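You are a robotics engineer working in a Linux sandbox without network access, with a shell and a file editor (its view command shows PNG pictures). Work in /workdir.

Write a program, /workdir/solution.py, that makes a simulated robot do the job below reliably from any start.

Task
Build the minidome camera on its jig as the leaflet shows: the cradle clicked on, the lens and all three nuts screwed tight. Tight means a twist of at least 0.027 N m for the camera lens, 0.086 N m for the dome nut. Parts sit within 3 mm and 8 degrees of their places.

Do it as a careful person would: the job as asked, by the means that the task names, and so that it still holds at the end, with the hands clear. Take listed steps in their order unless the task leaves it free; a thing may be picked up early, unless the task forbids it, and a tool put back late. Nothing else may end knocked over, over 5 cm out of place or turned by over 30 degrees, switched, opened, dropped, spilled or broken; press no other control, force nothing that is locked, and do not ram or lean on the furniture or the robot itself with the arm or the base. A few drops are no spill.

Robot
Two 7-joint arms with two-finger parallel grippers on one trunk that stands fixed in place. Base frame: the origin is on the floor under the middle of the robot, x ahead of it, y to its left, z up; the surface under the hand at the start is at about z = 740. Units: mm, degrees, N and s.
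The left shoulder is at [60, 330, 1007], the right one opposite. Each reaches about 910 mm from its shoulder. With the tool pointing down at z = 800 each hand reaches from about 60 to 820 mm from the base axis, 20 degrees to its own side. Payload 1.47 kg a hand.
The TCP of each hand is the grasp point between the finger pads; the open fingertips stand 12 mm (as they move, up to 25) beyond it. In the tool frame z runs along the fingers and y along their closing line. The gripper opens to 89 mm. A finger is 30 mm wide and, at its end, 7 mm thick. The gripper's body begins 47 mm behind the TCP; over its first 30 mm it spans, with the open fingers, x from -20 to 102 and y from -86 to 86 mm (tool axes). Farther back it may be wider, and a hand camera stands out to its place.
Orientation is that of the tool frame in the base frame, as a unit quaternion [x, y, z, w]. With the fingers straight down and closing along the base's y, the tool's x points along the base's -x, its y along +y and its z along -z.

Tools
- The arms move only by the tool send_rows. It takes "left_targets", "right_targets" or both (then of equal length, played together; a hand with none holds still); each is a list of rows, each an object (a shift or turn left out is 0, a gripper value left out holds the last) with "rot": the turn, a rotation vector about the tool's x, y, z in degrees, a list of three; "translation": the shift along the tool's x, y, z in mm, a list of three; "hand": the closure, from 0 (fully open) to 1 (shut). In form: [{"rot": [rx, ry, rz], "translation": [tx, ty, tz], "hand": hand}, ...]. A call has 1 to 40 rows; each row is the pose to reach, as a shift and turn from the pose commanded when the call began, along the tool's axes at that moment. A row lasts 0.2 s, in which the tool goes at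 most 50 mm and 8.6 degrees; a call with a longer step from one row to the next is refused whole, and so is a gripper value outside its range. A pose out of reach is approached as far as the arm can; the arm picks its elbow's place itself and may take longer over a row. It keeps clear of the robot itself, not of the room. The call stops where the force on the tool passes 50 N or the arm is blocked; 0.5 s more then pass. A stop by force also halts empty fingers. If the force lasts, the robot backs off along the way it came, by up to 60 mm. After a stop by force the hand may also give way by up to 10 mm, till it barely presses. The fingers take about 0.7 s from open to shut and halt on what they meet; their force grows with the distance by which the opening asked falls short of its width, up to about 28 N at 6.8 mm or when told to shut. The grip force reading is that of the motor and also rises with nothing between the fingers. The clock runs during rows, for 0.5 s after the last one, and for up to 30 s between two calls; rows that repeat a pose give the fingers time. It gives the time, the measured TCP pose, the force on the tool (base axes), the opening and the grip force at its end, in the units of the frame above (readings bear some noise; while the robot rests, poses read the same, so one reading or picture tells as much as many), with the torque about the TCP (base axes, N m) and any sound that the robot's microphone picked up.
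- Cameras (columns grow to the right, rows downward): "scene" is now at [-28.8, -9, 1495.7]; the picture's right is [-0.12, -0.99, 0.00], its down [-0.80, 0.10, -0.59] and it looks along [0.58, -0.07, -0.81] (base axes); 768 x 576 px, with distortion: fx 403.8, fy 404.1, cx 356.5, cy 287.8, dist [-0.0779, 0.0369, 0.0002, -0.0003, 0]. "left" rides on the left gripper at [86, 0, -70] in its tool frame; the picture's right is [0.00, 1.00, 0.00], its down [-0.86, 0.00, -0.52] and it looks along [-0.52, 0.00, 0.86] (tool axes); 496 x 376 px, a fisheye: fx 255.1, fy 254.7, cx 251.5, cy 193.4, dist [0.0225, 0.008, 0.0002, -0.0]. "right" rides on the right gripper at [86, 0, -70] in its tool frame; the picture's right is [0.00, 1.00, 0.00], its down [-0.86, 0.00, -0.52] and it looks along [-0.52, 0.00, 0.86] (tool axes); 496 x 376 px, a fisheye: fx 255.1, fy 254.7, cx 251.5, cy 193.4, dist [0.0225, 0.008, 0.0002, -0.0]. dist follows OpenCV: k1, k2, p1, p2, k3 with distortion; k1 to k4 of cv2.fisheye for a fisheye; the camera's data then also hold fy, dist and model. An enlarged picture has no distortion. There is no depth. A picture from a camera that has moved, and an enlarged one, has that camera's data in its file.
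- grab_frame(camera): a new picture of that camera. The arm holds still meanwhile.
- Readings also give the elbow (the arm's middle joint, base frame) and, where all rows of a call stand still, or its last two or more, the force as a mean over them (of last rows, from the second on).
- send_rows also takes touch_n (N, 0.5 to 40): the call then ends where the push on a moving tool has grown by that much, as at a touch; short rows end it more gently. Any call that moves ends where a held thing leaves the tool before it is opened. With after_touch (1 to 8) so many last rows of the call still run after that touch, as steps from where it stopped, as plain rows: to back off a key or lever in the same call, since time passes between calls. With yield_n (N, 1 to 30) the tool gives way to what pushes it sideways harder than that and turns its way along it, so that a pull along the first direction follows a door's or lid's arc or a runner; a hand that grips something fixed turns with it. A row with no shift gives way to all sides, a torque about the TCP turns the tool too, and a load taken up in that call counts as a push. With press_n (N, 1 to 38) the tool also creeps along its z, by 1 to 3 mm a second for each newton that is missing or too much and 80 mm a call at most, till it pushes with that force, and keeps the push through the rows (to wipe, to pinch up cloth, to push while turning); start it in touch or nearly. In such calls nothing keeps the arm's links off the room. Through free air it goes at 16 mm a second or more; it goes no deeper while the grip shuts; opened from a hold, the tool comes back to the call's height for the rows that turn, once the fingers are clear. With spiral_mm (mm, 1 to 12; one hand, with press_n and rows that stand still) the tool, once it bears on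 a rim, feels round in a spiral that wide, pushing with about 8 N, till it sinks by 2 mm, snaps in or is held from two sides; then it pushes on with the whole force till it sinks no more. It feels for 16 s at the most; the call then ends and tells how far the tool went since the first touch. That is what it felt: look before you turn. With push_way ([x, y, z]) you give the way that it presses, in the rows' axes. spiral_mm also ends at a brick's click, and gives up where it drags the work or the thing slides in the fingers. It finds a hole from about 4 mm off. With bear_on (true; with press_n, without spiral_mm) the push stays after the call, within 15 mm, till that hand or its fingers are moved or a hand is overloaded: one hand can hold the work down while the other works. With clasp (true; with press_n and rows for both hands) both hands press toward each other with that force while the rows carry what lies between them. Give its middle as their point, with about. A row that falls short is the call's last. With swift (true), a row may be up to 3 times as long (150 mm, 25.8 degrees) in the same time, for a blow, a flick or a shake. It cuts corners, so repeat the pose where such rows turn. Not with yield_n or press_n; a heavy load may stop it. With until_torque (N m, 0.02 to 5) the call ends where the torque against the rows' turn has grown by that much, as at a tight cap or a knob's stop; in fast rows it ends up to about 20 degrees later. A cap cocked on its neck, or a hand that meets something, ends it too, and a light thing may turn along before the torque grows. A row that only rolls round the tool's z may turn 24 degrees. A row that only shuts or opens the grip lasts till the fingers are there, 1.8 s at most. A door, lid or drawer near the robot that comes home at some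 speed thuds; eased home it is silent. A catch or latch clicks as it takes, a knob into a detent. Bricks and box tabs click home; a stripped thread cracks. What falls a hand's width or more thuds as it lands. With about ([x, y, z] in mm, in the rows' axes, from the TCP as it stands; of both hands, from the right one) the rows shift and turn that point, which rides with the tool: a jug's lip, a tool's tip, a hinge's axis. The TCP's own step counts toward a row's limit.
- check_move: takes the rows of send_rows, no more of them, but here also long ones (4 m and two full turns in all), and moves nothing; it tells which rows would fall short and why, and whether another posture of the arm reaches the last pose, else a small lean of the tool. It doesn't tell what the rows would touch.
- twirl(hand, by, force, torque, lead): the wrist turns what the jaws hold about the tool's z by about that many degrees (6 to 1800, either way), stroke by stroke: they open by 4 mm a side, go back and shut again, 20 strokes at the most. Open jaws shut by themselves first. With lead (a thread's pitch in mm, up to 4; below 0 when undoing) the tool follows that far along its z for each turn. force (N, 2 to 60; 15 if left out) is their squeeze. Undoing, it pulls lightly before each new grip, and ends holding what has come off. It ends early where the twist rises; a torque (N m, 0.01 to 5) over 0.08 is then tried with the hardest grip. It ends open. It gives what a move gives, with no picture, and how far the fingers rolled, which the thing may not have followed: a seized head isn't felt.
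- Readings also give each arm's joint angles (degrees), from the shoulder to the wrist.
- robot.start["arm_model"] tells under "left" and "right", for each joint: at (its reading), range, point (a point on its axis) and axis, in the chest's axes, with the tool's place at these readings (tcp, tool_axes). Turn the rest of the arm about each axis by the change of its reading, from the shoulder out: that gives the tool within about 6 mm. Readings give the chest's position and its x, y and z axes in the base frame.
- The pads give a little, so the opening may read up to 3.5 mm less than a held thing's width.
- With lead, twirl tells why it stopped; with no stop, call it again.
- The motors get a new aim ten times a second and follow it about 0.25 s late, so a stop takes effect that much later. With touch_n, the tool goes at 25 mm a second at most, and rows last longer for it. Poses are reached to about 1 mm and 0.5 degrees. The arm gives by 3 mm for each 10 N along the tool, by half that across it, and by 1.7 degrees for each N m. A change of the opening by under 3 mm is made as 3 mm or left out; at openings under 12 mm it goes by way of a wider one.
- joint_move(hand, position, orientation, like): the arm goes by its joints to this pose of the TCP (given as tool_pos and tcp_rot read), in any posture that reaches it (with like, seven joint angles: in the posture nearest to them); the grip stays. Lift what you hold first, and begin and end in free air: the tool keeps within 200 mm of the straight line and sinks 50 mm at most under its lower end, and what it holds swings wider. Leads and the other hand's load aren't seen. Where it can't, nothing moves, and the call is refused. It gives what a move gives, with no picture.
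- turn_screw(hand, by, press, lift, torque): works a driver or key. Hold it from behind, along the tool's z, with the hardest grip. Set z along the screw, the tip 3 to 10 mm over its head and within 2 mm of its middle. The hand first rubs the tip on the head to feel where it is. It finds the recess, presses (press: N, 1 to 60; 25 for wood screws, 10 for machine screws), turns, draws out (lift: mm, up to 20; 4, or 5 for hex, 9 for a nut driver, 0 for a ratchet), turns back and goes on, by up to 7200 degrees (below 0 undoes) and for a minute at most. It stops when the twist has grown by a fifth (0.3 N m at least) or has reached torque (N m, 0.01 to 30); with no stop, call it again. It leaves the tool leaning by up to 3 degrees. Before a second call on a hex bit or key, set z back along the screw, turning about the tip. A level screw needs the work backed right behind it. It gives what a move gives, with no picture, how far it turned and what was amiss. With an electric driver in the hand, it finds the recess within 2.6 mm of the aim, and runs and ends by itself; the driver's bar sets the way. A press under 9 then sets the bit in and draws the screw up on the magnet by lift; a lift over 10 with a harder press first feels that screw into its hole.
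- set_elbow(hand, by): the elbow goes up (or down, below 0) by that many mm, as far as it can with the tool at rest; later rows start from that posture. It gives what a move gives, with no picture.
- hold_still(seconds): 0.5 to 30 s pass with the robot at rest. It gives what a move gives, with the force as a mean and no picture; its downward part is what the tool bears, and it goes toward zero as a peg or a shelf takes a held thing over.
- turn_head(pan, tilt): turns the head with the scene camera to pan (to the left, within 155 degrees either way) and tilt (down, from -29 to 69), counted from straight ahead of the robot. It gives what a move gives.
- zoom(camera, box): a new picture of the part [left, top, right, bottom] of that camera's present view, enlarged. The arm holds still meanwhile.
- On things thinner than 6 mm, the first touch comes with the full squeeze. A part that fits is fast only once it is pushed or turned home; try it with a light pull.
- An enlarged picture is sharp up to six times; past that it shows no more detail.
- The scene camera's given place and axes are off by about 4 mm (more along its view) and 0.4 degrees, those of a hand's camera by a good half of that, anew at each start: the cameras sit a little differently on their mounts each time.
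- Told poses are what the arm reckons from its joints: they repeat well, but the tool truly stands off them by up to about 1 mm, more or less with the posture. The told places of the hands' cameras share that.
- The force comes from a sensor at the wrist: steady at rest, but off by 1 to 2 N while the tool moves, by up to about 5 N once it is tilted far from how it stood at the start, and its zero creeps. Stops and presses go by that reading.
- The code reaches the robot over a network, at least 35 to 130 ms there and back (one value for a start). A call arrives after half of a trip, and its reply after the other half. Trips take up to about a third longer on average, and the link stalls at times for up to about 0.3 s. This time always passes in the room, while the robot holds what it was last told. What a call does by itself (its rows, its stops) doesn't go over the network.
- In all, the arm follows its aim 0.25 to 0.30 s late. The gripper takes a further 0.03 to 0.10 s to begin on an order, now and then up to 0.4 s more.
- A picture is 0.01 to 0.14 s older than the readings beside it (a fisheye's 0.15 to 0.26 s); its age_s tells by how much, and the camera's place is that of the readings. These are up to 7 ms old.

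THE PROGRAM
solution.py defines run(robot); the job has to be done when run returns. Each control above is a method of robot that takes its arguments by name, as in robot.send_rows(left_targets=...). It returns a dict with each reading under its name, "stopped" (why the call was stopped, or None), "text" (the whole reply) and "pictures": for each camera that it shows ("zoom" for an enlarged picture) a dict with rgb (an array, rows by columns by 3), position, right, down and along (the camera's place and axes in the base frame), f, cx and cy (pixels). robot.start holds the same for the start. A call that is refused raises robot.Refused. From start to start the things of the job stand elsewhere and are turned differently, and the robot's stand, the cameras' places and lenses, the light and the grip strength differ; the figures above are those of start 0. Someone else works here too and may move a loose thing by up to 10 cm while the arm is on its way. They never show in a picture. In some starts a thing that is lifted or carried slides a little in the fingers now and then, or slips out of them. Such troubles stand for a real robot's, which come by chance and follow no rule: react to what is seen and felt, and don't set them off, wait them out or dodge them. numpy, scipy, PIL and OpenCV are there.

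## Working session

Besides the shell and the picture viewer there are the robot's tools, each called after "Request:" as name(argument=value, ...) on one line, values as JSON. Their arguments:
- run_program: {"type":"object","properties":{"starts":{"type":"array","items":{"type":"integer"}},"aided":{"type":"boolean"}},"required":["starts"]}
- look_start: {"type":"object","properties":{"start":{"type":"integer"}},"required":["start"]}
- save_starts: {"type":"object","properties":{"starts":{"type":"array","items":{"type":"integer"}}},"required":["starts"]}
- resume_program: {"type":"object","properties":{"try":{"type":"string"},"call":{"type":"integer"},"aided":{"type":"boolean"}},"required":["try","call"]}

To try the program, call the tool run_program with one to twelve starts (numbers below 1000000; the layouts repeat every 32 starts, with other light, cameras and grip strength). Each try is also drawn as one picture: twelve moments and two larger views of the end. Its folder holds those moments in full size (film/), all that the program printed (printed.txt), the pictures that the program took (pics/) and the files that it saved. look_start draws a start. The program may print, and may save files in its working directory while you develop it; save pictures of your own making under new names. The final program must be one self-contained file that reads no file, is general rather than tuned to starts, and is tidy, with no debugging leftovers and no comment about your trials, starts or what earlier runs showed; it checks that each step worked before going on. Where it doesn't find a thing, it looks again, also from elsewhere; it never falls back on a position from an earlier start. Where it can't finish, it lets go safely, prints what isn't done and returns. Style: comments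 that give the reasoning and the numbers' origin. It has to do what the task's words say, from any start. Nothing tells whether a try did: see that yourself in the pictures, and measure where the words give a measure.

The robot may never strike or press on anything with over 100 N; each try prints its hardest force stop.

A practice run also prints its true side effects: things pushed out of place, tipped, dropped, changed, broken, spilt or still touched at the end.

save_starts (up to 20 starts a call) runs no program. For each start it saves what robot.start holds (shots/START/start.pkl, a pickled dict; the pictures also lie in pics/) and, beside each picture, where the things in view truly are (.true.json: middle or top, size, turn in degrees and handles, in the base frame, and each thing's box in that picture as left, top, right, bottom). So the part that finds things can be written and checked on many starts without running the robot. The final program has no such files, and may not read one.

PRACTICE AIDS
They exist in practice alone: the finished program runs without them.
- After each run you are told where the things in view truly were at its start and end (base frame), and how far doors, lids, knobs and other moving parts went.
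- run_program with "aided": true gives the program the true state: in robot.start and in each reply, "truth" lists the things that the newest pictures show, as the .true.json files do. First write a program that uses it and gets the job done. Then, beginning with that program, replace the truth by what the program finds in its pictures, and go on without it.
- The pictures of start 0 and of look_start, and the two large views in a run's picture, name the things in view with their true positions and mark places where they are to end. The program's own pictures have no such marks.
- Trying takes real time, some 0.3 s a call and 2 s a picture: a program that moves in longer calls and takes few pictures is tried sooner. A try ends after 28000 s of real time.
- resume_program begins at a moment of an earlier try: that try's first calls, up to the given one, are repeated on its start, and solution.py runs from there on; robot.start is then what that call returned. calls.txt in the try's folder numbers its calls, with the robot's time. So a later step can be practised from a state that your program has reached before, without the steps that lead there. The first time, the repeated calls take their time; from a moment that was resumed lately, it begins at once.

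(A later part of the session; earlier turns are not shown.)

```bash
cd /workdir && cat src/00*.py src/10*.py src/20*.py src/30*.py
```

```text
import copy

import cv2
import numpy as np
from scipy import ndimage
from scipy.spatial.transform import Rotation


# ---------------------------------------------------------------- poses (4 x 4 matrices, mm and degrees)

def shift(x=0.0, y=0.0, z=0.0):
    pose = np.eye(4)
    pose[:3, 3] = x, y, z
    return pose


def turn(x=0.0, y=0.0, z=0.0):
    """A pure turn, given as a rotation vector."""
    pose = np.eye(4)
    pose[:3, :3] = cv2.Rodrigues(np.radians([x, y, z]).astype(float))[0]
    return pose


def upright(place, yaw=0.0):
    return shift(*place) @ turn(z=yaw)


def inverse(pose):
    back = np.eye(4)
    back[:3, :3] = pose[:3, :3].T
    back[:3, 3] = -pose[:3, :3].T @ pose[:3, 3]
    return back


def carry(pose, points):
    return np.asarray(points, float) @ pose[:3, :3].T + pose[:3, 3]


def rotvec(pose):
    return np.degrees(Rotation.from_matrix(pose[:3, :3]).as_rotvec())


def yaw_of(pose):
    return np.degrees(np.arctan2(pose[1, 0] - pose[0, 1], pose[0, 0] + pose[1, 1]))


def lean_of(pose):
    """Angle between the pose's z axis and the vertical, whether it points up or down."""
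    return np.degrees(np.arccos(min(1.0, abs(pose[2, 2]))))


def nudged(pose, step):
    """The pose shifted by step[:3] and turned about its own origin by step[3:], both along the base axes."""
    moved = turn(*step[3:]) @ pose
    moved[:3, 3] = pose[:3, 3] + step[:3]
    return moved


def gap(start, end):
    """The step for which nudged(start, step) is end."""
    return np.r_[end[:3, 3] - start[:3, 3], rotvec(end @ inverse(start))]


def raised(pose, height):
    return shift(z=height) @ pose


def wrapped(angle, period=360.0):
    return (angle + period / 2) % period - period / 2


def polar(radius, angle):
    return radius * np.array([np.cos(np.radians(angle)), np.sin(np.radians(angle))])


def norm(vector):
    return float(np.linalg.norm(vector))


# ---------------------------------------------------------------- shapes

class Solid:
    """A profile of (radius, height) corners, listed anticlockwise, swept round an upright axis.

    With a core (half sizes in x and y) the sweep follows a rectangle at that radius from the core:
    its corners are round, or sharp if square is set. That covers discs, rings, boxes, trays and lugs.
    """

    def __init__(self, profile, at=None, core=(0.0, 0.0), square=False):
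        self.profile = np.array(profile, float)
        self.at = np.eye(4) if at is None else at
        self.back = inverse(self.at)
        self.core, self.square = np.array(core, float), square
        self.low = np.r_[-self.core - self.profile[:, 0].max(), self.profile[:, 1].min()]
        self.high = np.r_[self.core + self.profile[:, 0].max(), self.profile[:, 1].max()]

    def contains(self, points):
        local = carry(self.back, points)
        inside = np.all((local > self.low) & (local < self.high), axis=1)
        local = local[inside]
        out = np.maximum(np.abs(local[:, :2]) - self.core, 0.0)
        radius = (out.max(axis=1) if self.square else np.hypot(*out.T)) + 1e-6
        odd = np.zeros(len(local), bool)
        for (r0, z0), (r1, z1) in zip(self.profile, np.roll(self.profile, -1, axis=0)):
            if z0 != z1:
                spans = (local[:, 2] >= z0) != (local[:, 2] >= z1)
                odd ^= spans & (radius < r0 + (local[:, 2] - z0) * (r1 - r0) / (z1 - z0))
        inside[inside] = odd
        return inside

    def _round_trip(self, radius, spacing):
        """Points of the sweep at one radius, and the outward direction at each."""
        points, outward = [], []
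        sides = self.core + (radius if self.square else 0.0)
        for quarter in range(4):
            normal = np.round(polar(1, 90 * quarter))
            length = sides[1 - quarter % 2]
            count = int(round(2 * length / spacing))
            along = ((np.arange(count) + 0.5) / max(count, 1) * 2 - 1) * length
            points.append(normal * (self.core + radius) + np.outer(along, [-normal[1], normal[0]]))
            outward.append(np.tile(normal, (count, 1)))
            if not self.square:
                count = max(2, int(round(radius * np.pi / 2 / spacing)))
                arc = polar(1, 90 * (quarter + (np.arange(count) + 0.5) / count)).T
                points.append(np.sign(arc) * self.core + radius * arc)
                outward.append(arc)
        return np.vstack(points), np.vstack(outward)

    def edges(self, eye, spacing):
        """Points on all creases and on the outline seen from eye: (point, direction, a point just inside)."""
        eye = carry(self.back, eye)
        found = []
        before, after = np.roll(self.profile, 1, axis=0), np.roll(self.profile, -1, axis=0)
        for earlier, corner, later in zip(before, self.profile, after):
            come, go = corner - earlier, later - corner
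            come, go = come / norm(come), go / norm(go)
            if corner[0] > 0:
                flat, outward = self._round_trip(corner[0], spacing)
                inward = np.array([-come[1] - go[1], come[0] + go[0]])
                ones = np.ones((len(flat), 1))
                found.append((np.c_[flat, corner[1] * ones], np.c_[-outward[:, 1], outward[:, 0], 0 * ones],
                              np.c_[inward[0] * outward, inward[1] * ones]))
            if go[1] == 0 or max(corner[0], later[0]) == 0:
                continue
            count = max(1, int(round(norm(later - corner) / spacing)))
            line = corner + np.outer((np.arange(count) + 0.5) / count, later - corner)
            for signs in ((1, 1), (-1, 1), (-1, -1), (1, -1)):
                ways = [np.array(signs, float)] if self.square else self._grazing(eye, signs, line.mean(0), go)
                for way in ways:
                    found.append((np.c_[self.core * signs + np.outer(line[:, 0], way), line[:, 1]],
                                  np.tile(np.r_[go[0] * way, go[1]], (count, 1)),
                                  np.tile(np.r_[-go[1] * way, go[0]], (count, 1))))
        points, directions, inward = (np.vstack(column) for column in zip(*found))
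        return carry(self.at, points), directions @ self.at[:3, :3].T, carry(self.at, points + 0.2 * inward)

    def _grazing(self, eye, signs, middle, slope):
        """Directions, within one round corner, in which a line of sight grazes the flank."""
        toward = eye[:2] - self.core * signs
        cosine = (middle[0] - slope[0] / slope[1] * (middle[1] - eye[2])) / max(norm(toward), 1e-6)
        if abs(cosine) >= 1:
            return []
        bearing, spread = np.degrees(np.arctan2(toward[1], toward[0])), np.degrees(np.arccos(cosine))
        return [way for way in (polar(1, bearing + spread), polar(1, bearing - spread)) if np.all(way * signs > 0)]


def rod(radius, bottom, top, at=None, chamfer=0.0, **shape):
    cap = [(radius, top - chamfer), (radius - chamfer, top)] if chamfer else [(radius, top)]
    return Solid([(0, bottom), (radius, bottom), *cap, (0, top)], at, **shape)


def box(length, width, bottom, top, at=None, chamfer=0.0):
    half = min(length, width) / 2
    return rod(half, bottom, top, at, chamfer, core=(length / 2 - half, width / 2 - half), square=True)


def inside_any(solids, points):
    inside = np.zeros(len(points), bool)
    for solid in solids:
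        inside |= solid.contains(points)
    return inside


def moved(solids, pose):
    return [Solid(s.profile, pose @ s.at, s.core, s.square) for s in solids]


def outline(solids):
    """Points all over the creases of a shape, enough to span its hull."""
    return np.vstack([solid.edges(solid.at[:3, 3] + [0, 0, 1000], 2.0)[0] for solid in solids])


def in_sight(points, eye, solids):
    """Which points the eye can see: steps along each line of sight, finer near the point."""
    toward = eye - points
    toward /= np.linalg.norm(toward, axis=1, keepdims=True)
    steps = np.r_[0.3, 0.7, 1.2, 2:12:1.0, 12:40:2.0, 40:120:4.0]
    free = np.ones(len(points), bool)
    for solid in solids:
        # Only the lines that cross the solid's bounding box need to be stepped along.
        start, way = carry(solid.back, points), toward @ solid.at[:3, :3] + 1e-9
        first, second = (solid.low - start) / way, (solid.high - start) / way
        enter, leave = np.minimum(first, second).max(axis=1), np.maximum(first, second).min(axis=1)
        line, step = np.nonzero((steps > enter[:, None]) & (steps < leave[:, None]) & free[:, None])
        free[line[solid.contains(points[line] + toward[line] * steps[step, None])]] = False
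    return free


def visible_edges(solids, eye, spacing, blockers=()):
    """Points and directions of the edges that the eye sees; seams within a joined body are no edges."""
    points, directions = [], []
    for solid in solids:
        on_edge, direction, within = solid.edges(eye, spacing)
        real = ~inside_any([other for other in solids if other is not solid], within)
        points.append(on_edge[real])
        directions.append(direction[real])
    points, directions = np.vstack(points), np.vstack(directions)
    seen = in_sight(points, eye, [*solids, *blockers])
    return points[seen], directions[seen]


# ---------------------------------------------------------------- the parts, as measured (mm)
# A part's origin is the middle of its underside. Assembled, its x axis points away from the gland.

THIRDS = (0, 120, 240)
PINS = ((15, 15), (-6, -15))
STUD_CIRCLE, STUD_TOP = 54.0, 31.5


def radial(radius, angle):
    return turn(z=angle) @ shift(radius)


def tube(inner, outer, bottom, top, at=None):
    return Solid([(inner, bottom), (outer, bottom), (outer, top), (inner, top)], at)


def spot(radius, height, at=None):
    """A flat round mark."""
    return rod(radius, height - 0.02, height, at)


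def peg(radius, bottom, top, tip, taper, at):
    return Solid([(0, bottom), (radius, bottom), (radius, top - taper), (tip, top), (0, top)], at)


class Kind:
    """One sort of part: its shape, how the fingers take it, and where it sits above the jig's top.

    period is the turn after which it looks the same (0 if it is round); width is what the fingers close on, with
    their tips at the height tip; ways are the hand's turns that fit its sides (None: any); seat is the height
    of its underside when it is home, and guide how much higher it is when it first meets what takes it.
    """

    def __init__(self, name, solids, period, width, tip, seat, guide, ways=None, aside=0.0, clear=()):
        self.name, self.solids, self.period, self.seat, self.guide = name, solids, period, seat, guide
        self.width, self.tip, self.ways, self.aside = width, tip, ways, aside
        self.bulk = [*solids, *clear]
        self.height = max(carry(solid.at, solid.high)[2] for solid in self.bulk)
        self.radius = np.hypot(*outline(solids)[:, :2].T).max()


SIDES = (0, 90, 180, 270)

# The jig's origin is the middle of its four screws, on its top.
JIG = [box(153.8, 158.4, -12, 0),
       *[rod(2.85, 0, 0.6, shift(x, y)) for x in (-67.6, 67.6) for y in (-70, 70)],
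       *[peg(4, 0, 10, 2.25, 2.9, shift(x, side * y)) for side in (1, -1)
         for x, y in ((49.65, 13.6), (21.65, 41.6), (-16.55, 51.9), (-40.15, 38.3))]]
JIG_HEIGHT = RACK_HEIGHT = 12.0       # the rack is what the sealing ring waits on
NEST = shift(-2.35)

# The base is taken across its 84 mm drum, 4.3 mm off the middle: there the fingers pass between lugs and pegs.
BASE = Kind('dome base', [
    Solid([(0, 0), (42, 0), (42, 12), (34.55, 12), (34.55, 15.5), (31.9, 15.5), (31.9, 5), (0, 5)]),
    *[rod(9, 0, 11.9, radial(STUD_CIRCLE - 5, angle), core=(5, 0)) for angle in THIRDS],
    *[peg(2.5, 11.9, STUD_TOP, 1.4, 1.9, radial(STUD_CIRCLE, angle)) for angle in THIRDS],
    *[Solid([(0, 5), (3.85, 5), (3.85, 12), (2, 12), (2, 16.9), (0.9, 19.1), (0, 19.1)], shift(*at)) for at in PINS],
    *[rod(2.9, 5, 12, shift(*at)) for at in ((15, -15), (-15, 15), (-16, -15))],
    peg(5.5, 0, 17.3, 3, 4.8, shift(-41.5, 0, 6.3) @ turn(y=-90))],
    period=360, width=84, tip=6.5, seat=0, guide=10, ways=(0, 180), aside=4.3)
SEAL = Kind('sealing ring', [tube(36, 41, 0, 4)], period=0, width=82, tip=0.0, seat=12, guide=3.5)
# The board is too thin for its edges and is taken by its plug.
BOARD = Kind('camera board', [
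    box(42, 42, 0, 2), box(14, 14, 2, 12, chamfer=1.3), box(4.5, 18, 2, 7, shift(-18.5, 3)),
    box(12, 5, 2, 3, shift(-1.9, 17.7)), box(5, 12, 2, 3, shift(17.8, 0)), box(8, 5, 2, 3, shift(8.2, -17.7)),
    *[spot(2.8, 2.3, shift(*at)) for at in PINS]],
    period=360, width=14, tip=5.5, seat=12, guide=7.1, ways=SIDES)
CRADLE = Kind('sensor cradle', [
    box(24, 24, 0, 10),
    Solid([(0, 10), (14.8, 10), (14.8, 19), (13.57, 19), (12.36, 17.8), (12.36, 12.2), (0, 12.2)], square=True)],
    period=90, width=29.6, tip=7.5, seat=14, guide=10, ways=SIDES)
BLOCK = Kind('sensor block', [
    box(24, 24, 0, 14.9), box(5, 5, 14.9, 15.2),
    Solid([(6.23, 14.9), (8.48, 14.9), (8.48, 19.9), (7.04, 19.9), (6.23, 19.05)])],
    period=90, width=24, tip=7.8, seat=26.2, guide=6.8, ways=SIDES)
LENS = Kind('camera lens', [Solid([(0, 0), (6.1, 0), (6.1, 3.8), (8, 3.8), (8, 16.4), (7.3, 17.7), (5.8, 17.7),
                                   (0, 17.7)])], period=0, width=16, tip=5.5, seat=42.3, guide=3.8)
INFRARED = Kind('infrared ring', [
    tube(9.1, 19.95, 0, 7.95), *[spot(2.1, 8.5, radial(16.27, angle)) for angle in range(0, 360, 30)]],
    period=30, width=39.9, tip=1.5, seat=41.1, guide=19)
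HOOD = Kind('lens hood', [Solid([(8.63, 0), (12.47, 0), (12.47, 10.9), (9.45, 10.9), (8.63, 10.1)])],
            period=0, width=24.9, tip=2.0, seat=49.1, guide=11)
# The clear dome gives no edges to rely on, but it is in the way, and it is what the fingers take.
COVER = Kind('dome cover', [
    Solid([(34, 0), (42, 0), (42, 6), (26.8, 12), (26.7, 12), (26.7, 6)]),
    *[tube(2.93, 9, 0, 5.9, radial(STUD_CIRCLE, angle)) for angle in THIRDS],
    *[box(9, 16, 0, 5.9, radial(45, angle)) for angle in THIRDS]],
    period=120, width=54, tip=13.5, seat=16, guide=15.5,
    clear=[rod(27, 12, 38), rod(24, 38, 47), rod(18, 47, 55.5)])
NUT = Kind('dome nut', [Solid([(2.82, 0), (6, 0), (6, 3.9), (8.5, 3.9), (8.5, 14), (2.82, 14)])],
           period=0, width=17, tip=5.0, seat=21.9, guide=9.6)


def fingers(opening):
    """The two fingertips in the tool frame: a 2 mm pad on a slightly larger plate."""
    solids = []
    for side in (1, -1):
        at = shift(0, side * opening / 2, tip_depth(opening)) @ turn(x=-90 * side)
        solids += [rod(3.4, 0, 2.05, shift(z=-19.8) @ at, core=(11.4, 15.6)),
                   rod(4.3, 2.05, 7.05, shift(z=-19.4) @ at, core=(11.65, 15.7))]
    return solids


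def knuckles(opening):
    """What else of the gripper can hide things from the hand camera."""
    tip, half = tip_depth(opening), opening / 2
    return [box(56, 104, -90, -47),
            *[box(20, 6.5, tip - 50, tip - 9, shift(0, side * (half + 10.4))) for side in (1, -1)],
            *[box(24, 34, tip - 70, tip - 39, shift(0, side * (half + 17))) for side in (1, -1)]]

cat: 'src/00*.py': No such file or directory
```

```bash
cd /workdir && cat src/40*.py src/45*.py
```

```text
# ---------------------------------------------------------------- pictures and model fitting

def camera_pose(picture):
    pose = np.eye(4)
    pose[:3] = np.column_stack([picture[key] for key in ('right', 'down', 'along', 'position')])
    pose[:3, :3] = Rotation.from_matrix(pose[:3, :3]).as_matrix()
    return pose


class View:
    """One picture with the camera that took it."""

    def __init__(self, picture):
        self.rgb = picture['rgb']
        self.pose = camera_pose(picture)
        self.focus = np.array([picture['f'], picture.get('fy', picture['f'])])
        self.centre = np.array([picture['cx'], picture['cy']])
        self.model, self.dist = picture.get('model'), picture.get('dist')
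        self.size = np.array(self.rgb.shape[1::-1])
        self.smooth = cv2.GaussianBlur(self.rgb.astype(np.float32), (0, 0), 0.9)
        # Most of any picture is plain surface, so its median slope is the slope that grain alone gives.
        self.grain = float(np.median(np.linalg.norm(self.smooth[2:] - self.smooth[:-2], axis=2))) / 2

    @property
    def eye(self):
        return self.pose[:3, 3]

    def within(self, frame):
        """The same picture, with the camera's pose reckoned in another frame."""
        other = copy.copy(self)
        other.pose = inverse(frame) @ self.pose
        return other

    def project(self, points, pose=None):
        local = carry(inverse(self.pose if pose is None else pose), np.atleast_2d(points))
        flat = local[:, :2] / np.maximum(local[:, 2:], 1e-3)
        if self.model == 'fisheye':
            off = np.hypot(*local[:, :2].T)[:, None] + 1e-9
            angle = np.arctan2(off, local[:, 2:])
            flat = local[:, :2] / off * angle * np.polyval([*self.dist[::-1], 1], angle ** 2)
        elif self.model:
            flat *= np.polyval([self.dist[4], self.dist[1], self.dist[0], 1], (flat ** 2).sum(axis=1))[:, None]
        return flat * self.focus + self.centre

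    def shows(self, pixels, margin=0):
        return np.all((pixels >= margin) & (pixels <= self.size - 1 - margin), axis=1)

    def window(self, point, radius, pose=None):
        """The box of pixels round a ball, moved to lie within the picture."""
        pose = self.pose if pose is None else pose
        half = np.clip(radius / norm(point - pose[:3, 3]) * self.focus[0], self.size[1] / 12, self.size[1] / 2 - 1)
        middle = np.clip(self.project(point, pose)[0], half, self.size - 1 - half)
        return [int(round(edge)) for edge in (*middle - half, *middle + half)]

    def scale(self, point):
        """Pixels per mm at a point."""
        return self.focus[0] / carry(inverse(self.pose), point)[2]

    def sample(self, pixels):
        """Colours at a rows x columns x 2 array of pixel positions."""
        pixels = pixels.astype(np.float32)
        return cv2.remap(self.smooth, pixels[..., 0], pixels[..., 1], cv2.INTER_LINEAR,
                         borderMode=cv2.BORDER_REPLICATE)


class Trace:
    """The visible edges of a shape in one view, each with the image edge that lies next to it."""

    def __init__(self, view, solids, pose, blockers=(), pixels_apart=5.0):
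        self.view = view
        back = inverse(pose)
        spacing = pixels_apart / view.scale(pose[:3, 3])
        self.points, self.directions = visible_edges(solids, carry(back, view.eye), spacing, moved(blockers, back))
        shown = view.shows(view.project(carry(pose, self.points)), 4)
        self.points, self.directions = self.points[shown], self.directions[shown]
        self.lay(pose)

    def lay(self, pose):
        self.pixels = self.view.project(carry(pose, self.points))
        along = self.view.project(carry(pose, self.points + 0.1 * self.directions)) - self.pixels
        self.along = along / (np.linalg.norm(along, axis=1, keepdims=True) + 1e-9)
        self.across = self.along[:, ::-1] * [1, -1]

    def match(self, pose, reach):
        """Looks across each edge for a step in colour, preferring clear steps that lie near."""
        self.lay(pose)
        if not len(self.points):
            self.offset, self.weight, self.found = np.zeros(0), np.zeros(0), self.pixels
            return
        half = int(np.ceil(reach)) + 2
        offsets = np.arange(-half, half + 1)
        grid = self.pixels[:, None] + offsets[:, None] * self.across[:, None]
        strip = sum(self.view.sample(grid + side * self.along[:, None]) for side in (-1.5, 0.0, 1.5)) / 3
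        slope = np.linalg.norm(strip[:, 2:] - strip[:, :-2], axis=2) / 2
        left, middle, right = slope[:, :-2], slope[:, 1:-1], slope[:, 2:]
        peak = (middle > left) & (middle >= right) & (middle > 2.5 * self.view.grain)
        where = offsets[2:-2] + 0.5 * (right - left) / np.maximum(2 * middle - left - right, 1e-6) * peak
        clear = middle / (middle + 6 * self.view.grain) * peak
        best = np.arange(len(where)), np.argmax(clear * np.exp(-(where / reach) ** 2), axis=1)
        self.offset, self.weight = where[best], clear[best]
        self.found = self.pixels + self.offset[:, None] * self.across

    def misses(self, pose, camera=None):
        """Distances in pixels from the matched image edges to the shape's edges at another pose."""
        return ((self.view.project(carry(pose, self.points), camera) - self.found) * self.across).sum(axis=1)

    def support(self):
        """The share of the edges that lie on an image edge."""
        return float(np.mean((self.weight > 0) & (np.abs(self.offset) < 1.2))) if len(self.points) else 0.0


def adjust(traces, misses, spread, reach):
    """One robust Gauss-Newton step for misses(step), held to zero by the prior spread of each unknown."""
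    spread = np.array(spread, float)
    free = np.nonzero(spread)[0]
    miss = misses(np.zeros(len(spread)))
    slopes = np.column_stack([(misses(0.01 * np.eye(len(spread))[k]) - miss) / 0.01 for k in free])
    clear = np.concatenate([trace.weight for trace in traces])
    step = np.zeros(len(free))
    for _ in range(4):
        weight = clear / (1 + ((miss + slopes @ step) / (0.35 * reach)) ** 2) ** 2
        information = slopes.T @ (slopes * weight[:, None]) + np.diag(spread[free] ** -2.0)
        step = -np.linalg.solve(information, slopes.T @ (weight * miss))
    whole = np.zeros(len(spread))
    whole[free] = step
    return whole


def fit(view, solids, pose, spread, blockers=(), reaches=(5, 3, 2, 1.5)):
    """Draws a shape onto the image's edges. Returns its pose and the share of edges that agree."""
    for reach in reaches:
        trace = Trace(view, solids, pose, blockers)
        if len(trace.points) < 12:
            return pose, 0.0
        for _ in range(3):
            trace.match(pose, reach)
            pose = nudged(pose, adjust([trace], lambda step: trace.misses(nudged(pose, step)), spread, reach))
    trace.match(pose, reaches[-1])
    return pose, trace.support()


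def search(view, solids, poses, distance, blockers=(), keep=1):
    """Slides each pose level by up to distance, scoring the slopes across its edges. Returns the best few."""
    place = poses[0][:3, 3]
    shrink = min(1.0, 2.5 / view.scale(place))      # 2.5 px a mm is fine enough to start a fit from
    per_mm = (view.project(place + np.eye(3)[:2]) - view.project(place)).T * shrink
    half = int(distance * np.linalg.norm(per_mm, 2)) + 1
    traces = [Trace(view, solids, pose, blockers, pixels_apart=4 / shrink) for pose in poses]
    spots = [np.round((trace.pixels + 0.5) * shrink - 0.5).astype(int) for trace in traces]
    if not len(np.vstack(spots)):
        return []
    small = cv2.resize(view.smooth, None, fx=shrink, fy=shrink, interpolation=cv2.INTER_AREA)
    low, high = np.vstack(spots).min(axis=0), np.vstack(spots).max(axis=0) + 2 * half + 1
    small = cv2.copyMakeBorder(small, *[half] * 4, cv2.BORDER_REPLICATE)[low[1]:high[1], low[0]:high[0]]
    slope_x, slope_y = cv2.Sobel(small, -1, 1, 0) / 8, cv2.Sobel(small, -1, 0, 1) / 8
    layers = []
    for cosine, sine in polar(1, np.arange(12) * 15.0).T.astype(np.float32):
        across = np.linalg.norm(cosine * slope_x + sine * slope_y, axis=2)
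        along = np.linalg.norm(cosine * slope_y - sine * slope_x, axis=2)
        lined_up = np.maximum(across - 1.5 * along, 0)
        layers.append(cv2.GaussianBlur(lined_up / (lined_up + 10 * view.grain), (0, 0), 1.0))
    moves = np.stack(np.meshgrid(*[np.arange(-half, half + 1)] * 2), axis=-1) @ np.linalg.inv(per_mm).T
    allowed = np.linalg.norm(moves, axis=2) <= distance
    found = []
    for pose, trace, pixels in zip(poses, traces, spots):
        bins = np.round(np.degrees(np.arctan2(trace.across[:, 1], trace.across[:, 0])) / 15).astype(int) % 12
        score = np.zeros(allowed.shape, np.float32)
        for (column, row), k in zip(pixels - low, bins):
            score += layers[k][row:row + 2 * half + 1, column:column + 2 * half + 1]
        top = np.unravel_index(np.argmax(score * allowed), score.shape)
        found.append((-score[top] / max(len(bins), 12), len(found), shift(*moves[top]) @ pose))
    return [pose for _, _, pose in sorted(found)[:keep]]


def locate(view, solids, poses, distance, spread, blockers=(), keep=1):
    """Search, then fit. Returns the best pose and the share of its edges that agree with the picture."""
    fits = [fit(view, solids, pose, spread, blockers) for pose in search(view, solids, poses, distance, blockers, keep)]
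    return max(fits, key=lambda found: found[1], default=(poses[0], 0.0))


# ---------------------------------------------------------------- the bench from above

TABLE = 740.0
MAP_CORNER, MAP_SIZE = np.array([270.0, -660.0]), (740, 1200)      # all that the arms can reach, 1 mm a cell
# Colours as logarithms of (brightness, red over green, blue over green), each relative to the wood around,
# which takes out the light and the camera's cast.
COLOURS = {'wood': [(0.1, 0, 0), (-0.3, 0, 0), (-0.6, 0, 0), (0.25, -0.1, 0.02)],
           'pale': [(0.2, -0.15, 0.2), (-0.2, -0.14, 0.22)], 'slate': [(-0.7, -0.19, 0.35)],
           'black': [(-1.5, -0.1, 0.2), (-1.1, -0.08, 0.17)], 'blue': [(-0.7, -0.7, 0.95)],
           'green': [(-0.5, -0.9, -0.2)], 'red': [(-1.2, 0.65, 0.25), (-0.6, 0.5, 0.2)],
           'brass': [(-0.7, 0.2, -1.0)], 'brown': [(-0.5, 0.19, -0.06), (-1.1, 0.22, -0.05)]}
# What each part shows from above: the colours that join into its patch, and that patch's usual area in mm2.
PATCHES = {BASE: (('pale',), 6500), COVER: (('pale',), 4600), SEAL: (('blue',), 1400), BOARD: (('green',), 1100),
           INFRARED: (('red',), 1100), NUT: (('brass',), 340), CRADLE: (('slate', 'black'), 1200),
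           BLOCK: (('pale', 'slate', 'black', 'blue'), 600), HOOD: (('slate', 'black'), 580),
           LENS: (('slate', 'black', 'blue'), 330)}
LEVEL = [3, 3, 0, 0, 0, 3]       # spread for fitting a thing that stands level at a known height


def disc(radius):
    return cv2.getStructuringElement(cv2.MORPH_ELLIPSE, (2 * radius + 1,) * 2)


class Survey:
    """Pictures laid side by side on the bench top (rows along x, columns along y) and sorted by colour."""

    def __init__(self, views):
        self.views = views
        cells = np.indices(MAP_SIZE).reshape(2, -1).T + MAP_CORNER
        points = np.c_[cells, np.full(len(cells), TABLE + 6)]
        self.rgb, inset = np.zeros((*MAP_SIZE, 3), np.float32), np.zeros(MAP_SIZE)
        for view in views:
            pixels = view.project(points).reshape(*MAP_SIZE, 2)
            within = np.minimum(pixels, view.size - 1 - pixels).min(axis=2)
            self.rgb[within > inset] = view.sample(pixels)[within > inset]
            inset = np.maximum(inset, within)
        self.rgb[inset == 0] = np.median(self.rgb[inset > 0], axis=0)
        logs = np.log(self.rgb + 4)
        colour = np.dstack([logs[..., 1], logs[..., 0] - logs[..., 1], logs[..., 2] - logs[..., 1]])
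        # Wood is what most of the bench shows: first take it from the whole, then from 6 cm around each cell.
        self.classes = self._sorted(colour - np.median(colour[inset > 0], axis=0))
        wood = self.mask('wood').astype(np.float32)[..., None] + 1e-3
        near = ndimage.gaussian_filter(np.dstack([colour * wood, wood])[::10, ::10], (6, 6, 0))
        self.classes = self._sorted(colour - cv2.resize(near[..., :3] / near[..., 3:], MAP_SIZE[::-1]))

    @staticmethod
    def _sorted(colour):
        weight = np.float32([0.3, 1, 0.8])       # brightness varies most, with the slope of a face and with shade
        return np.argmin([np.min([(((colour - np.float32(one)) * weight) ** 2).sum(axis=2) for one in some], axis=0)
                          for some in COLOURS.values()], axis=0)

    def mask(self, *names):
        return np.isin(self.classes, [list(COLOURS).index(name) for name in names]).astype(np.uint8)

    def patches(self, names, area):
        """Middles of the patches of these colours with about that area; fringes under 3 mm wide are dropped."""
        mask = cv2.morphologyEx(self.mask(*names), cv2.MORPH_OPEN, disc(1))
        _, _, stats, middles = cv2.connectedComponentsWithStats(cv2.morphologyEx(mask, cv2.MORPH_CLOSE, disc(2)))
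        return [middle[::-1] + MAP_CORNER for middle, size in zip(middles[1:], stats[1:, cv2.CC_STAT_AREA])
                if 0.45 < size / area < 1.9]

    def view_of(self, point):
        return max(self.views, key=lambda view: np.minimum(view.project(point), view.size - view.project(point)).min())

    def jig(self):
        """The jig's pose and how well it fits; its pegs tell which way it faces."""
        found = [(None, 0.0)]
        for middle in self.patches(('brown',), 24000):
            place = np.r_[middle, TABLE + JIG_HEIGHT]
            poses = [upright(place, yaw) for yaw in range(0, 360, 5)]
            found.append(locate(self.view_of(place), JIG, poses, 30, LEVEL, keep=4))
        return max(found, key=lambda one: one[1])

    def wall(self, jig):
        """The y at which the bench meets the side wall: the sharpest step from dark to light right of the jig."""
        profile = np.log(np.median(self.rgb[:500, :int(jig[1, 3] - MAP_CORNER[1]) - 150, 1], axis=0) + 4)
        step = profile[6:] - profile[:-6]
        return MAP_CORNER[1] + (np.argmax(step) + 3 if step.max() > 0.1 else 0)

    def cover(self, solids, pose):
        """The cells that a shape hides, with 6 mm to spare."""
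        eye, points = self.view_of(pose[:3, 3]).eye, carry(pose, outline(solids))
        cells = (eye + (points - eye) * (TABLE + 6 - eye[2]) / (points[:, 2:] - eye[2]))[:, :2] - MAP_CORNER
        mask = np.zeros(MAP_SIZE, np.uint8)
        cv2.fillConvexPoly(mask, cv2.convexHull(cells[:, ::-1].astype(np.int32)), 1)
        return cv2.dilate(mask, disc(6)) > 0

    def clutter(self, known):
        """Cells with something on them that is not wood and not known; lone specks are dropped."""
        return cv2.morphologyEx((1 - self.mask('wood')) * ~known, cv2.MORPH_OPEN, disc(1)) > 0

    def parts(self, wanted, taken):
        """Finds the wanted kinds (one entry for each piece) outside the taken cells. Returns (kind, pose) pairs.

        Kinds whose patches look alike are told apart by their edges, the most telling shapes first. What fits
        clearly is dealt out first; a part that lies askew fits poorly and gets what is left.
        """
        wanted, taken, found = list(wanted), taken.copy(), []
        sightings = {kind: [(middle, *self._sighting(kind, middle)) for middle in self.patches(*PATCHES[kind])
                            if not taken[tuple((middle - MAP_CORNER).astype(int))]]
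                     for kind in PATCHES if kind in wanted}
        for needed in (0.55, 0.25):
            for kind, seen in sightings.items():
                for middle, pose, support in sorted(seen, key=lambda one: -one[2]):
                    if kind in wanted and support > needed and not taken[tuple((middle - MAP_CORNER).astype(int))]:
                        wanted.remove(kind)
                        found.append((kind, pose))
                        taken |= self.cover(kind.bulk, pose)
        return found

    def _sighting(self, kind, middle):
        view = self.view_of(np.r_[middle, TABLE])
        foot = TABLE + RACK_HEIGHT * (kind is SEAL)
        # A patch's middle is the middle of the part's body, seen at a slant.
        sight = np.r_[middle, TABLE + 6] - view.eye
        place = view.eye + sight * (foot + min(kind.height / 2, 10) - view.eye[2]) / sight[2]
        poses = [upright([*place[:2], foot], yaw) for yaw in np.arange(0, kind.period or 1, 7.5)]
        return locate(view, kind.solids, poses, 4 + kind.radius / 3, LEVEL, keep=3)


def wider_than(mask, width, gaps):
    """The parts of a mask that are at least this wide, once its gaps of up to twice that size are closed."""
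    closed = ndimage.distance_transform_edt(ndimage.distance_transform_edt(~mask) <= gaps) > gaps
    core = ndimage.distance_transform_edt(ndimage.binary_fill_holes(closed)) > width / 2
    return ndimage.distance_transform_edt(~core) <= width / 2 + 2 if core.any() else core
```

```bash
cd /workdir && cat src/50*.py src/60*.py
```

```text
# ---------------------------------------------------------------- the arm as a model

# Balls that cover the links: (joint that carries it, x, y, z, radius), from the shoulder with all joints at zero.
# The forearm's housing stands out 120 mm to the right of the elbow; that is what would meet the side wall.
LINK_BALLS = np.array([(3, 20, 0, 250, 58), (3, 52, 5, 293, 58), (4, 52, -65, 293, 58), (4, 20, -72, 345, 52),
                       (4, -15, -68, 390, 50), (4, -25, -20, 420, 50), (5, -25, 0, 480, 48), (5, -25, -25, 540, 44),
                       (5, -25, -45, 590, 42), (5, -25, -40, 635, 44), (6, -25, 10, 635, 50), (6, -95, 0, 630, 50),
                       (6, -101, 0, 680, 48)], float)
# The same for the gripper, in the tool frame: body, hand camera and its stalk, and the box on the far side.
HAND_BALLS = np.array([(0, 0, -150, 48), (0, 15, -110, 38), (0, -15, -110, 38), (0, 26, -72, 28), (0, 0, -72, 28),
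                       (0, -26, -72, 28), (88, 0, -76, 22), (58, 0, -98, 14), (-40, 0, -84, 22), (-40, 0, -104, 22)])
JOINT_MARGIN = 6.0      # degrees kept from a joint's end; beyond it the robot would swing the elbow on its own
TURN_WEIGHT = 200.0     # mm that one radian of the tool counts for when a pose is solved


def tip_depth(opening):
    """How far the fingertips stand beyond the TCP: they ride on 52 mm links, farthest out at 20 mm opening."""
    return 25.3 - 52.0 + np.sqrt(52.0 ** 2 - (opening / 2 - 10.0) ** 2)


def finger_balls(opening):
    """Balls over the pads, their carriers and the knuckles, in the tool frame."""
    half, tip = opening / 2, tip_depth(opening)
    one = [(x, half + 3.5, tip - 4.5, 4.5) for x in (-11, -4, 4, 11)]
    one += [(x, half + 4.5, tip - back, 7.5) for x in (-8, 8) for back in (15, 29)]
    one += [(0, half + 14, tip - 46, 15), (0, half + 28, tip - 68, 15)]
    return np.vstack([one, np.array(one) * [1, -1, 1, 1]])


class Chain:
    """Forward and inverse kinematics from the robot's own arm model."""

    def __init__(self, model, chest):
        self.at = np.array(model['at'], float)
        self.low, self.high = np.array(model['range'], float).T
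        self.points = carry(chest, model['point'])
        axes = np.array(model['axis']) @ chest[:3, :3].T
        self.axes = axes / np.linalg.norm(axes, axis=1, keepdims=True)
        self.cross = np.cross(np.eye(3)[None], self.axes[:, None])
        self.cross_twice = self.cross @ self.cross
        self.tool = np.eye(4)
        self.tool[:3, :3] = Rotation.from_matrix(np.array(model['tool_axes']).T).as_matrix()
        self.tool[:3, 3] = model['tcp']
        self.tool = chest @ self.tool
        self.shoulder = self.points[0]
        self.carrier = LINK_BALLS[:, 0].astype(int) - 1
        stretched = self.frames(np.zeros(7))
        self.balls = np.array([np.r_[carry(inverse(stretched[k]), self.shoulder + ball[1:4]), 1]
                               for k, ball in zip(self.carrier, LINK_BALLS)])
        # The two arms count their rolls in opposite senses.
        self.senses = np.sign(np.einsum('kij,kj->ki', stretched[:, :3, :3], self.axes).sum(axis=1))

    def frames(self, joints):
        angle = np.radians(joints - self.at)[:, None, None]
        frames = np.tile(np.eye(4), (7, 1, 1))
        frames[:, :3, :3] += np.sin(angle) * self.cross + (1 - np.cos(angle)) * self.cross_twice
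        frames[:, :3, 3] = self.points - np.einsum('kij,kj->ki', frames[:, :3, :3], self.points)
        for k in range(1, 7):
            frames[k] = frames[k - 1] @ frames[k]
        return frames

    def pose(self, joints):
        return self.frames(joints)[-1] @ self.tool

    def _linearise(self, joints, target):
        frames = self.frames(joints)
        tool = frames[-1] @ self.tool
        axes = np.einsum('kij,kj->ki', frames[:, :3, :3], self.axes)
        arms = tool[:3, 3] - np.einsum('kij,kj->ki', frames[:, :3, :3], self.points) - frames[:, :3, 3]
        swept = axes[:, [1, 2, 0]] * arms[:, [2, 0, 1]] - axes[:, [2, 0, 1]] * arms[:, [1, 2, 0]]
        twist = cv2.Rodrigues(target[:3, :3] @ tool[:3, :3].T)[0][:, 0]
        return np.vstack([swept.T, TURN_WEIGHT * axes.T]), np.r_[target[:3, 3] - tool[:3, 3], TURN_WEIGHT * twist]

    def solve(self, joints, target, rounds=12):
        """The nearest posture at the target, by the least joint motion as the robot does it; None if out of reach."""
        joints = np.array(joints, float)
        for _ in range(rounds):
            slopes, miss = self._linearise(joints, target)
            if norm(miss) < 0.5:
                return joints
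            step = np.degrees(slopes.T @ np.linalg.solve(slopes @ slopes.T + 25 * np.eye(6), miss))
            joints += step * min(1.0, 25 / np.abs(step).max())
        return None

    def sound(self, joints):
        """Off the joints' ends, and with the elbow bent enough to move every way (it is straight at 24 degrees)."""
        return (joints is not None and joints[3] > 38
                and np.all((joints > self.low + JOINT_MARGIN) & (joints < self.high - JOINT_MARGIN)))

    def may_reach(self, target):
        """A quick test: the wrist lies 247 mm behind the TCP and 76 mm aside, 644 mm from the shoulder at most."""
        out = carry(target, [0, 0, -247]) - self.shoulder
        along = out @ target[:3, 2]
        return np.hypot(np.sqrt(max(out @ out - along ** 2, 0)) - 76, along) < 644

    def roll(self, target):
        """About where the last joint stands at the target, with the elbow up."""
        out = target[:2, 3] - self.shoulder[:2]
        return wrapped(np.degrees(np.arctan2(out[1], out[0])) - yaw_of(target @ turn(y=180)) - 180)

    def postures(self, target):
        """Elbow-up postures at the target, with the elbow swung in steps to both sides."""
        out = target[:3, 3] - self.shoulder
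        bearing = np.degrees(np.arctan2(out[1], out[0]))
        seed = self.senses * [bearing, 15, 0, 110, 0, 55, 0]
        plain = self.pose(seed)
        seed[6] = self.senses[6] * rotvec(inverse(plain) @ target)[2]
        middle = self.solve(seed, target, 40)
        if middle is None:
            return []
        found = [middle]
        for side in (1, -1):
            joints, way = middle, side * self.senses * [1, 0, -1, 0, 0, 0, 0]
            for _ in range(8):
                free = np.linalg.svd(self._linearise(joints, target)[0])[2][-1]
                way = free * np.sign(free @ way)
                joints = self.solve(joints + 20 * way, target)
                if joints is None:
                    break
                found.append(joints)
        found = [np.r_[joints[:6], wrapped(joints[6])] for joints in found]
        return [joints for joints in found if self.sound(joints) and abs(joints[2]) < 100]

    def link_balls(self, joints):
        return np.c_[np.einsum('kij,kj->ki', self.frames(joints)[self.carrier], self.balls)[:, :3], LINK_BALLS[:, 4]]


# ---------------------------------------------------------------- driving an arm

FULLY_OPEN = 88.8
# The hand camera as it is meant to sit: at (86, 0, -70), pitched by 31.2 degrees toward the fingers.
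CAMERA_MOUNT = shift(86, 0, -70) @ turn(y=-31.17) @ turn(z=90)
DOWN = turn(y=180)


class Trouble(Exception):
    """Something went wrong that a new look and a new try may mend."""


def between(start, end, mm=45.0, degrees=8.0):
    """Poses along the straight way; by default a little under the 50 mm and 8.6 degrees that a row may take."""
    step = gap(start, end)
    count = int(max(norm(step[:3]) / mm, norm(step[3:]) / degrees)) + 1
    return [nudged(start, step * k / count) for k in range(1, count + 1)]


class Arm:
    """One arm with its gripper and camera, and its latest readings."""

    def __init__(self, robot, side):
        self.robot, self.side = robot, side
        chest = shift(*robot.start['chest position'])
        chest[:3, :3] = np.array(robot.start['chest axes']).T
        self.chain = Chain(robot.start['arm_model'][side], chest)
        self.lens = View(robot.start['pictures'][side])
        self.mount = CAMERA_MOUNT
        self.note(robot.start)

    def note(self, reply):
        self.tool = shift(*reply[self.side + '_tool_pos'])
        self.tool[:3, :3] = Rotation.from_quat(reply[self.side + '_tcp_rot']).as_matrix()
        self.joints = np.array(reply[self.side + '_joint angles'])
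        self.force = np.array(reply[self.side + '_force'])
        self.torque = np.array(reply[self.side + '_ft_torque'])
        self.opening = reply[self.side + '_width']
        return reply['stopped']

    def follow(self, poses, opening=None, rest=0, **options):
        """Plays poses as rows, then rests for some rows more. Returns why it was stopped, if it was.

        Rows are reckoned from the measured pose, so a steady gap between aim and arm drops out.
        """
        poses = [*poses, *[poses[-1]] * rest]
        grip = {} if opening is None else {'hand': float(np.clip(1 - opening / FULLY_OPEN, 0, 1))}
        while poses:
            rows = []
            for pose in poses[:40]:
                step = inverse(self.tool) @ pose
                if norm(rotvec(step)) > 170:      # near a half turn a rotation vector flips over
                    break
                rows.append({'translation': step[:3, 3].tolist(), 'rot': rotvec(step).tolist(), **grip})
            poses = poses[len(rows):]
            stopped = self.note(self.robot.send_rows(**{self.side + '_targets': rows}, **options))
            if stopped:
                return stopped
        return None

    def go(self, pose, opening=None, rest=1, mm=45.0, **options):
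        return self.follow(between(self.tool, pose, mm), opening, rest, **options)

    def jump(self, joints):
        pose = self.chain.pose(joints)
        return self.note(self.robot.joint_move(
            hand=self.side, position=pose[:3, 3].tolist(), like=joints.tolist(),
            orientation=Rotation.from_matrix(pose[:3, :3]).as_quat().tolist()))

    def look(self, point, radius):
        """An enlarged picture of a ball. The camera's told place is rounded, so it is reckoned from the tool."""
        window = self.lens.window(point, radius, self.tool @ self.mount)
        view = View(self.robot.zoom(camera=self.side, box=window)['pictures']['zoom'])
        self.tool[:3, :3] = view.pose[:3, :3] @ self.mount[:3, :3].T
        view.pose = self.tool @ self.mount
        return view

    def calibrate(self):
        """Finds where the camera truly sits (some mm off its place) from how it sees the open fingers."""
        view = self.look(carry(self.tool, [0, 0, -3]), 62).within(self.tool)
        sight = self.mount[:3, 3] / norm(self.mount[:3, 3])
        pose, support = locate(view, fingers(FULLY_OPEN), [shift(*sight * step) for step in np.arange(-9, 10, 1.5)],
                               8, [2, 2, 2, 0, 0, 0], knuckles(FULLY_OPEN), keep=5)
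        if support > 0.35:
            self.mount = inverse(pose) @ self.mount
        return support > 0.35

    def hand_solids(self):
        return moved(fingers(self.opening) + knuckles(self.opening), self.tool)
```

```bash
cd /workdir && cat src/70*.py
```

```text
# ---------------------------------------------------------------- keeping clear

LINK_MARGIN, HAND_MARGIN, FINGER_MARGIN = 15.0, 8.0, 2.0       # mm; the link balls are true to about 5 mm


class Space:
    """What a moving arm has to keep clear of: the side wall, the bench top, fixtures and shapes.

    Fixtures come as (height, map of the distance to their footprint).
    """

    def __init__(self, wall, solids, fixtures=()):
        self.wall, self.fixtures = wall, fixtures
        self.back = np.array([solid.back for solid in solids])
        self.rounding = np.array([0.0 if solid.square else solid.profile[:, 0].max() for solid in solids])
        self.low, self.high = np.array([solid.low for solid in solids]), np.array([solid.high for solid in solids])

    def room(self, balls, table=True):
        """The free distance round each ball."""
        local = np.einsum('nij,mj->mni', self.back[:, :3, :3], balls[:, :3]) + self.back[:, :3, 3]
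        beside = np.maximum(np.abs(local[..., :2]) - self.high[:, :2] + self.rounding[:, None], 0)
        beside = np.maximum(np.hypot(beside[..., 0], beside[..., 1]) - self.rounding, 0)
        beyond = np.maximum(np.maximum(self.low[:, 2] - local[..., 2], local[..., 2] - self.high[:, 2]), 0)
        free = [np.hypot(beside, beyond).min(axis=1), balls[:, 1] - self.wall]
        if table:
            free.append(balls[:, 2] - TABLE)
        cells = balls[:, :2] - MAP_CORNER
        mapped = np.clip(cells, 0, np.array(MAP_SIZE) - 1).astype(int)
        for height, distance in self.fixtures:
            beside = distance[mapped[:, 0], mapped[:, 1]] + np.maximum(-cells[:, 0], 0)
            free.append(np.hypot(beside, np.maximum(balls[:, 2] - TABLE - height, 0)))
        return np.min(free, axis=0) - balls[:, 3]

    def body_slack(self, chain, joints):
        """How much nearer the links and the gripper's body could come to anything."""
        links, hand = chain.link_balls(joints), placed(HAND_BALLS, chain.pose(joints))
        room = self.room(np.vstack([links, hand]))
        return min(room[:len(links)].min() - LINK_MARGIN, room[len(links):].min() - HAND_MARGIN)

    def finger_slack(self, tool, opening):
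        return self.room(placed(finger_balls(opening), tool), table=False).min() - FINGER_MARGIN

    def slack(self, chain, joints, opening):
        """The same for the whole arm in free travel, where the fingers too keep well away."""
        fingertips = self.room(placed(finger_balls(opening), chain.pose(joints))).min() - LINK_MARGIN
        return min(self.body_slack(chain, joints), fingertips)

    def rehearse(self, chain, joints, poses):
        """Follows tool poses as rows would. Returns the last joints and the least slack, or None if it can't be."""
        least = np.inf
        for pose in poses:
            joints = chain.solve(joints, pose)
            if not chain.sound(joints):
                return None
            least = min(least, self.body_slack(chain, joints))
            if least < 0:
                return None
        return joints, least

    def route(self, chain, start, end, opening):
        """Postures to pass on a joint move from start to end: none if the straight way is free, else one.

        An arm that is already too near something may stay that near, but not come nearer.
        """
        floor = min(0.0, self.slack(chain, start, opening), self.slack(chain, end, opening)) - 0.3

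        def free(first, second):
            count = int(np.abs((second - first) / [3, 3, 3, 3, 6, 6, 10]).max()) + 3
            return all(self.slack(chain, first + (second - first) * share, opening) > floor
                       for share in np.r_[0.02, np.arange(1, count) / count])

        if free(start, end):
            return [end]
        chance = np.random.default_rng(0)
        for scatter in np.linspace(8, 35, 300):
            via = start + (end - start) * chance.uniform(0.1, 0.9) + scatter * chance.normal(size=7) * VIA_SCATTER
            if chain.sound(via) and self.slack(chain, via, opening) > 8 and free(start, via) and free(via, end):
                return [via, end]
        return None


VIA_SCATTER = np.array([1, 1, 1, 0.7, 0.2, 0.5, 0])      # it is the shoulder and the elbow that dodge


def placed(balls, pose):
    return np.c_[carry(pose, balls[:, :3]), balls[:, 3]]


# ---------------------------------------------------------------- ways to take and carry a part

SPARE = 7.0          # mm that each open finger stands off the part
BACK_OFF = 100.0     # from this far back along the fingers the camera has its first look


def gape(kind):
    return min(kind.width + 2 * SPARE, FULLY_OPEN)


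def grasp(kind, way, tilt=0.0):
    """The tool's pose in the part's frame. A tilt is about the closing line, so the pads stay flat on the part.

    The pad's lower corner has a radius of 4.3 mm and lies 11.7 mm off the middle; the more the hand tilts,
    the more that corner does the holding.
    """
    corner = 11.7 * np.clip(tilt / 25, -1, 1)
    height = kind.tip + 4.3 + (11.7 - abs(corner)) * abs(np.sin(np.radians(tilt)))
    return (shift(kind.aside, 0, height) @ turn(z=way) @ DOWN @ turn(y=tilt)
            @ shift(corner, 0, 4.3 - tip_depth(kind.width)))


def carrying(space, kind, start, end):
    """Poses of a part from start to end: straight up, across as low as is safe, and straight down."""
    ring = [(*polar(kind.radius - 6, angle), 6, 6) for angle in range(0, 360, 30)]
    balls = np.array([(0, 0, 6, 6), *ring])
    for height in TABLE + np.array([35, 55, 75, 95, 115]):
        height = max(height, start[2, 3] + 20, end[2, 3])
        up, over = raised(start, height - start[2, 3]), raised(end, height - end[2, 3])
        across = between(up, over, mm=40)
        if all(space.room(placed(balls, pose)).min() > 10 for pose in between(up, over, mm=10)):
            break
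    return [*between(start, up, mm=25), *across, *between(over, end, mm=25)]


class Plan:
    """One arm takes a part with a grasp and brings it to a goal, starting in a posture at the first look."""

    def __init__(self, arm, hold, goal, hover, joints):
        self.arm, self.hold, self.goal, self.hover, self.joints = arm, hold, goal, hover, joints

    def slack(self, space, thing, joints):
        """The least slack of the arm from this posture on, or None if the plan can't be carried out."""
        at_part = thing.pose @ self.hold
        if space.finger_slack(at_part, gape(thing.kind)) < 0:
            return None
        way = [*carrying(space, thing.kind, thing.pose, raised(self.goal, self.hover)), self.goal]
        outcome = space.rehearse(self.arm.chain, joints, [*between(self.arm.chain.pose(joints), at_part),
                                                          *[pose @ self.hold for pose in way]])
        return outcome and outcome[1]


def best_plan(arm, space, thing, goals, hover, tilt=0.0, suits=lambda tool: True):
    """Tries grasps, the roomiest first, with the goals that need the least turning. Returns a Plan or None."""
    kind, chain = thing.kind, arm.chain
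    holds = []
    for way in kind.ways or range(0, 360, 15):
        hold = grasp(kind, way, tilt)
        tool = thing.pose @ hold
        slack = space.finger_slack(tool, gape(kind))
        if slack >= 0 and chain.may_reach(tool):
            holds.append((abs(chain.roll(tool)) / 60 - min(slack, 8), way, hold))
    for _, _, hold in sorted(holds):
        near = [goal for goal in goals if suits(goal @ hold) and chain.may_reach(goal @ hold)]
        near.sort(key=lambda goal: abs(chain.roll(goal @ hold) - chain.roll(thing.pose @ hold))
                  + abs(chain.roll(goal @ hold)) + norm(goal[:3, 3] - thing.pose[:3, 3]))
        look = thing.pose @ hold @ shift(z=-BACK_OFF)
        postures = [joints for joints in (chain.postures(look) if near else [])
                    if space.slack(chain, joints, FULLY_OPEN) >= 0]
        postures.sort(key=lambda joints: abs(joints[2]) / 3 - min(space.body_slack(chain, joints), 25))
        for goal in near[:3]:
            for joints in postures[:4]:
                plan = Plan(arm, hold, goal, hover, joints)
                if plan.slack(space, thing, joints) is not None:
                    return plan
    return None
```

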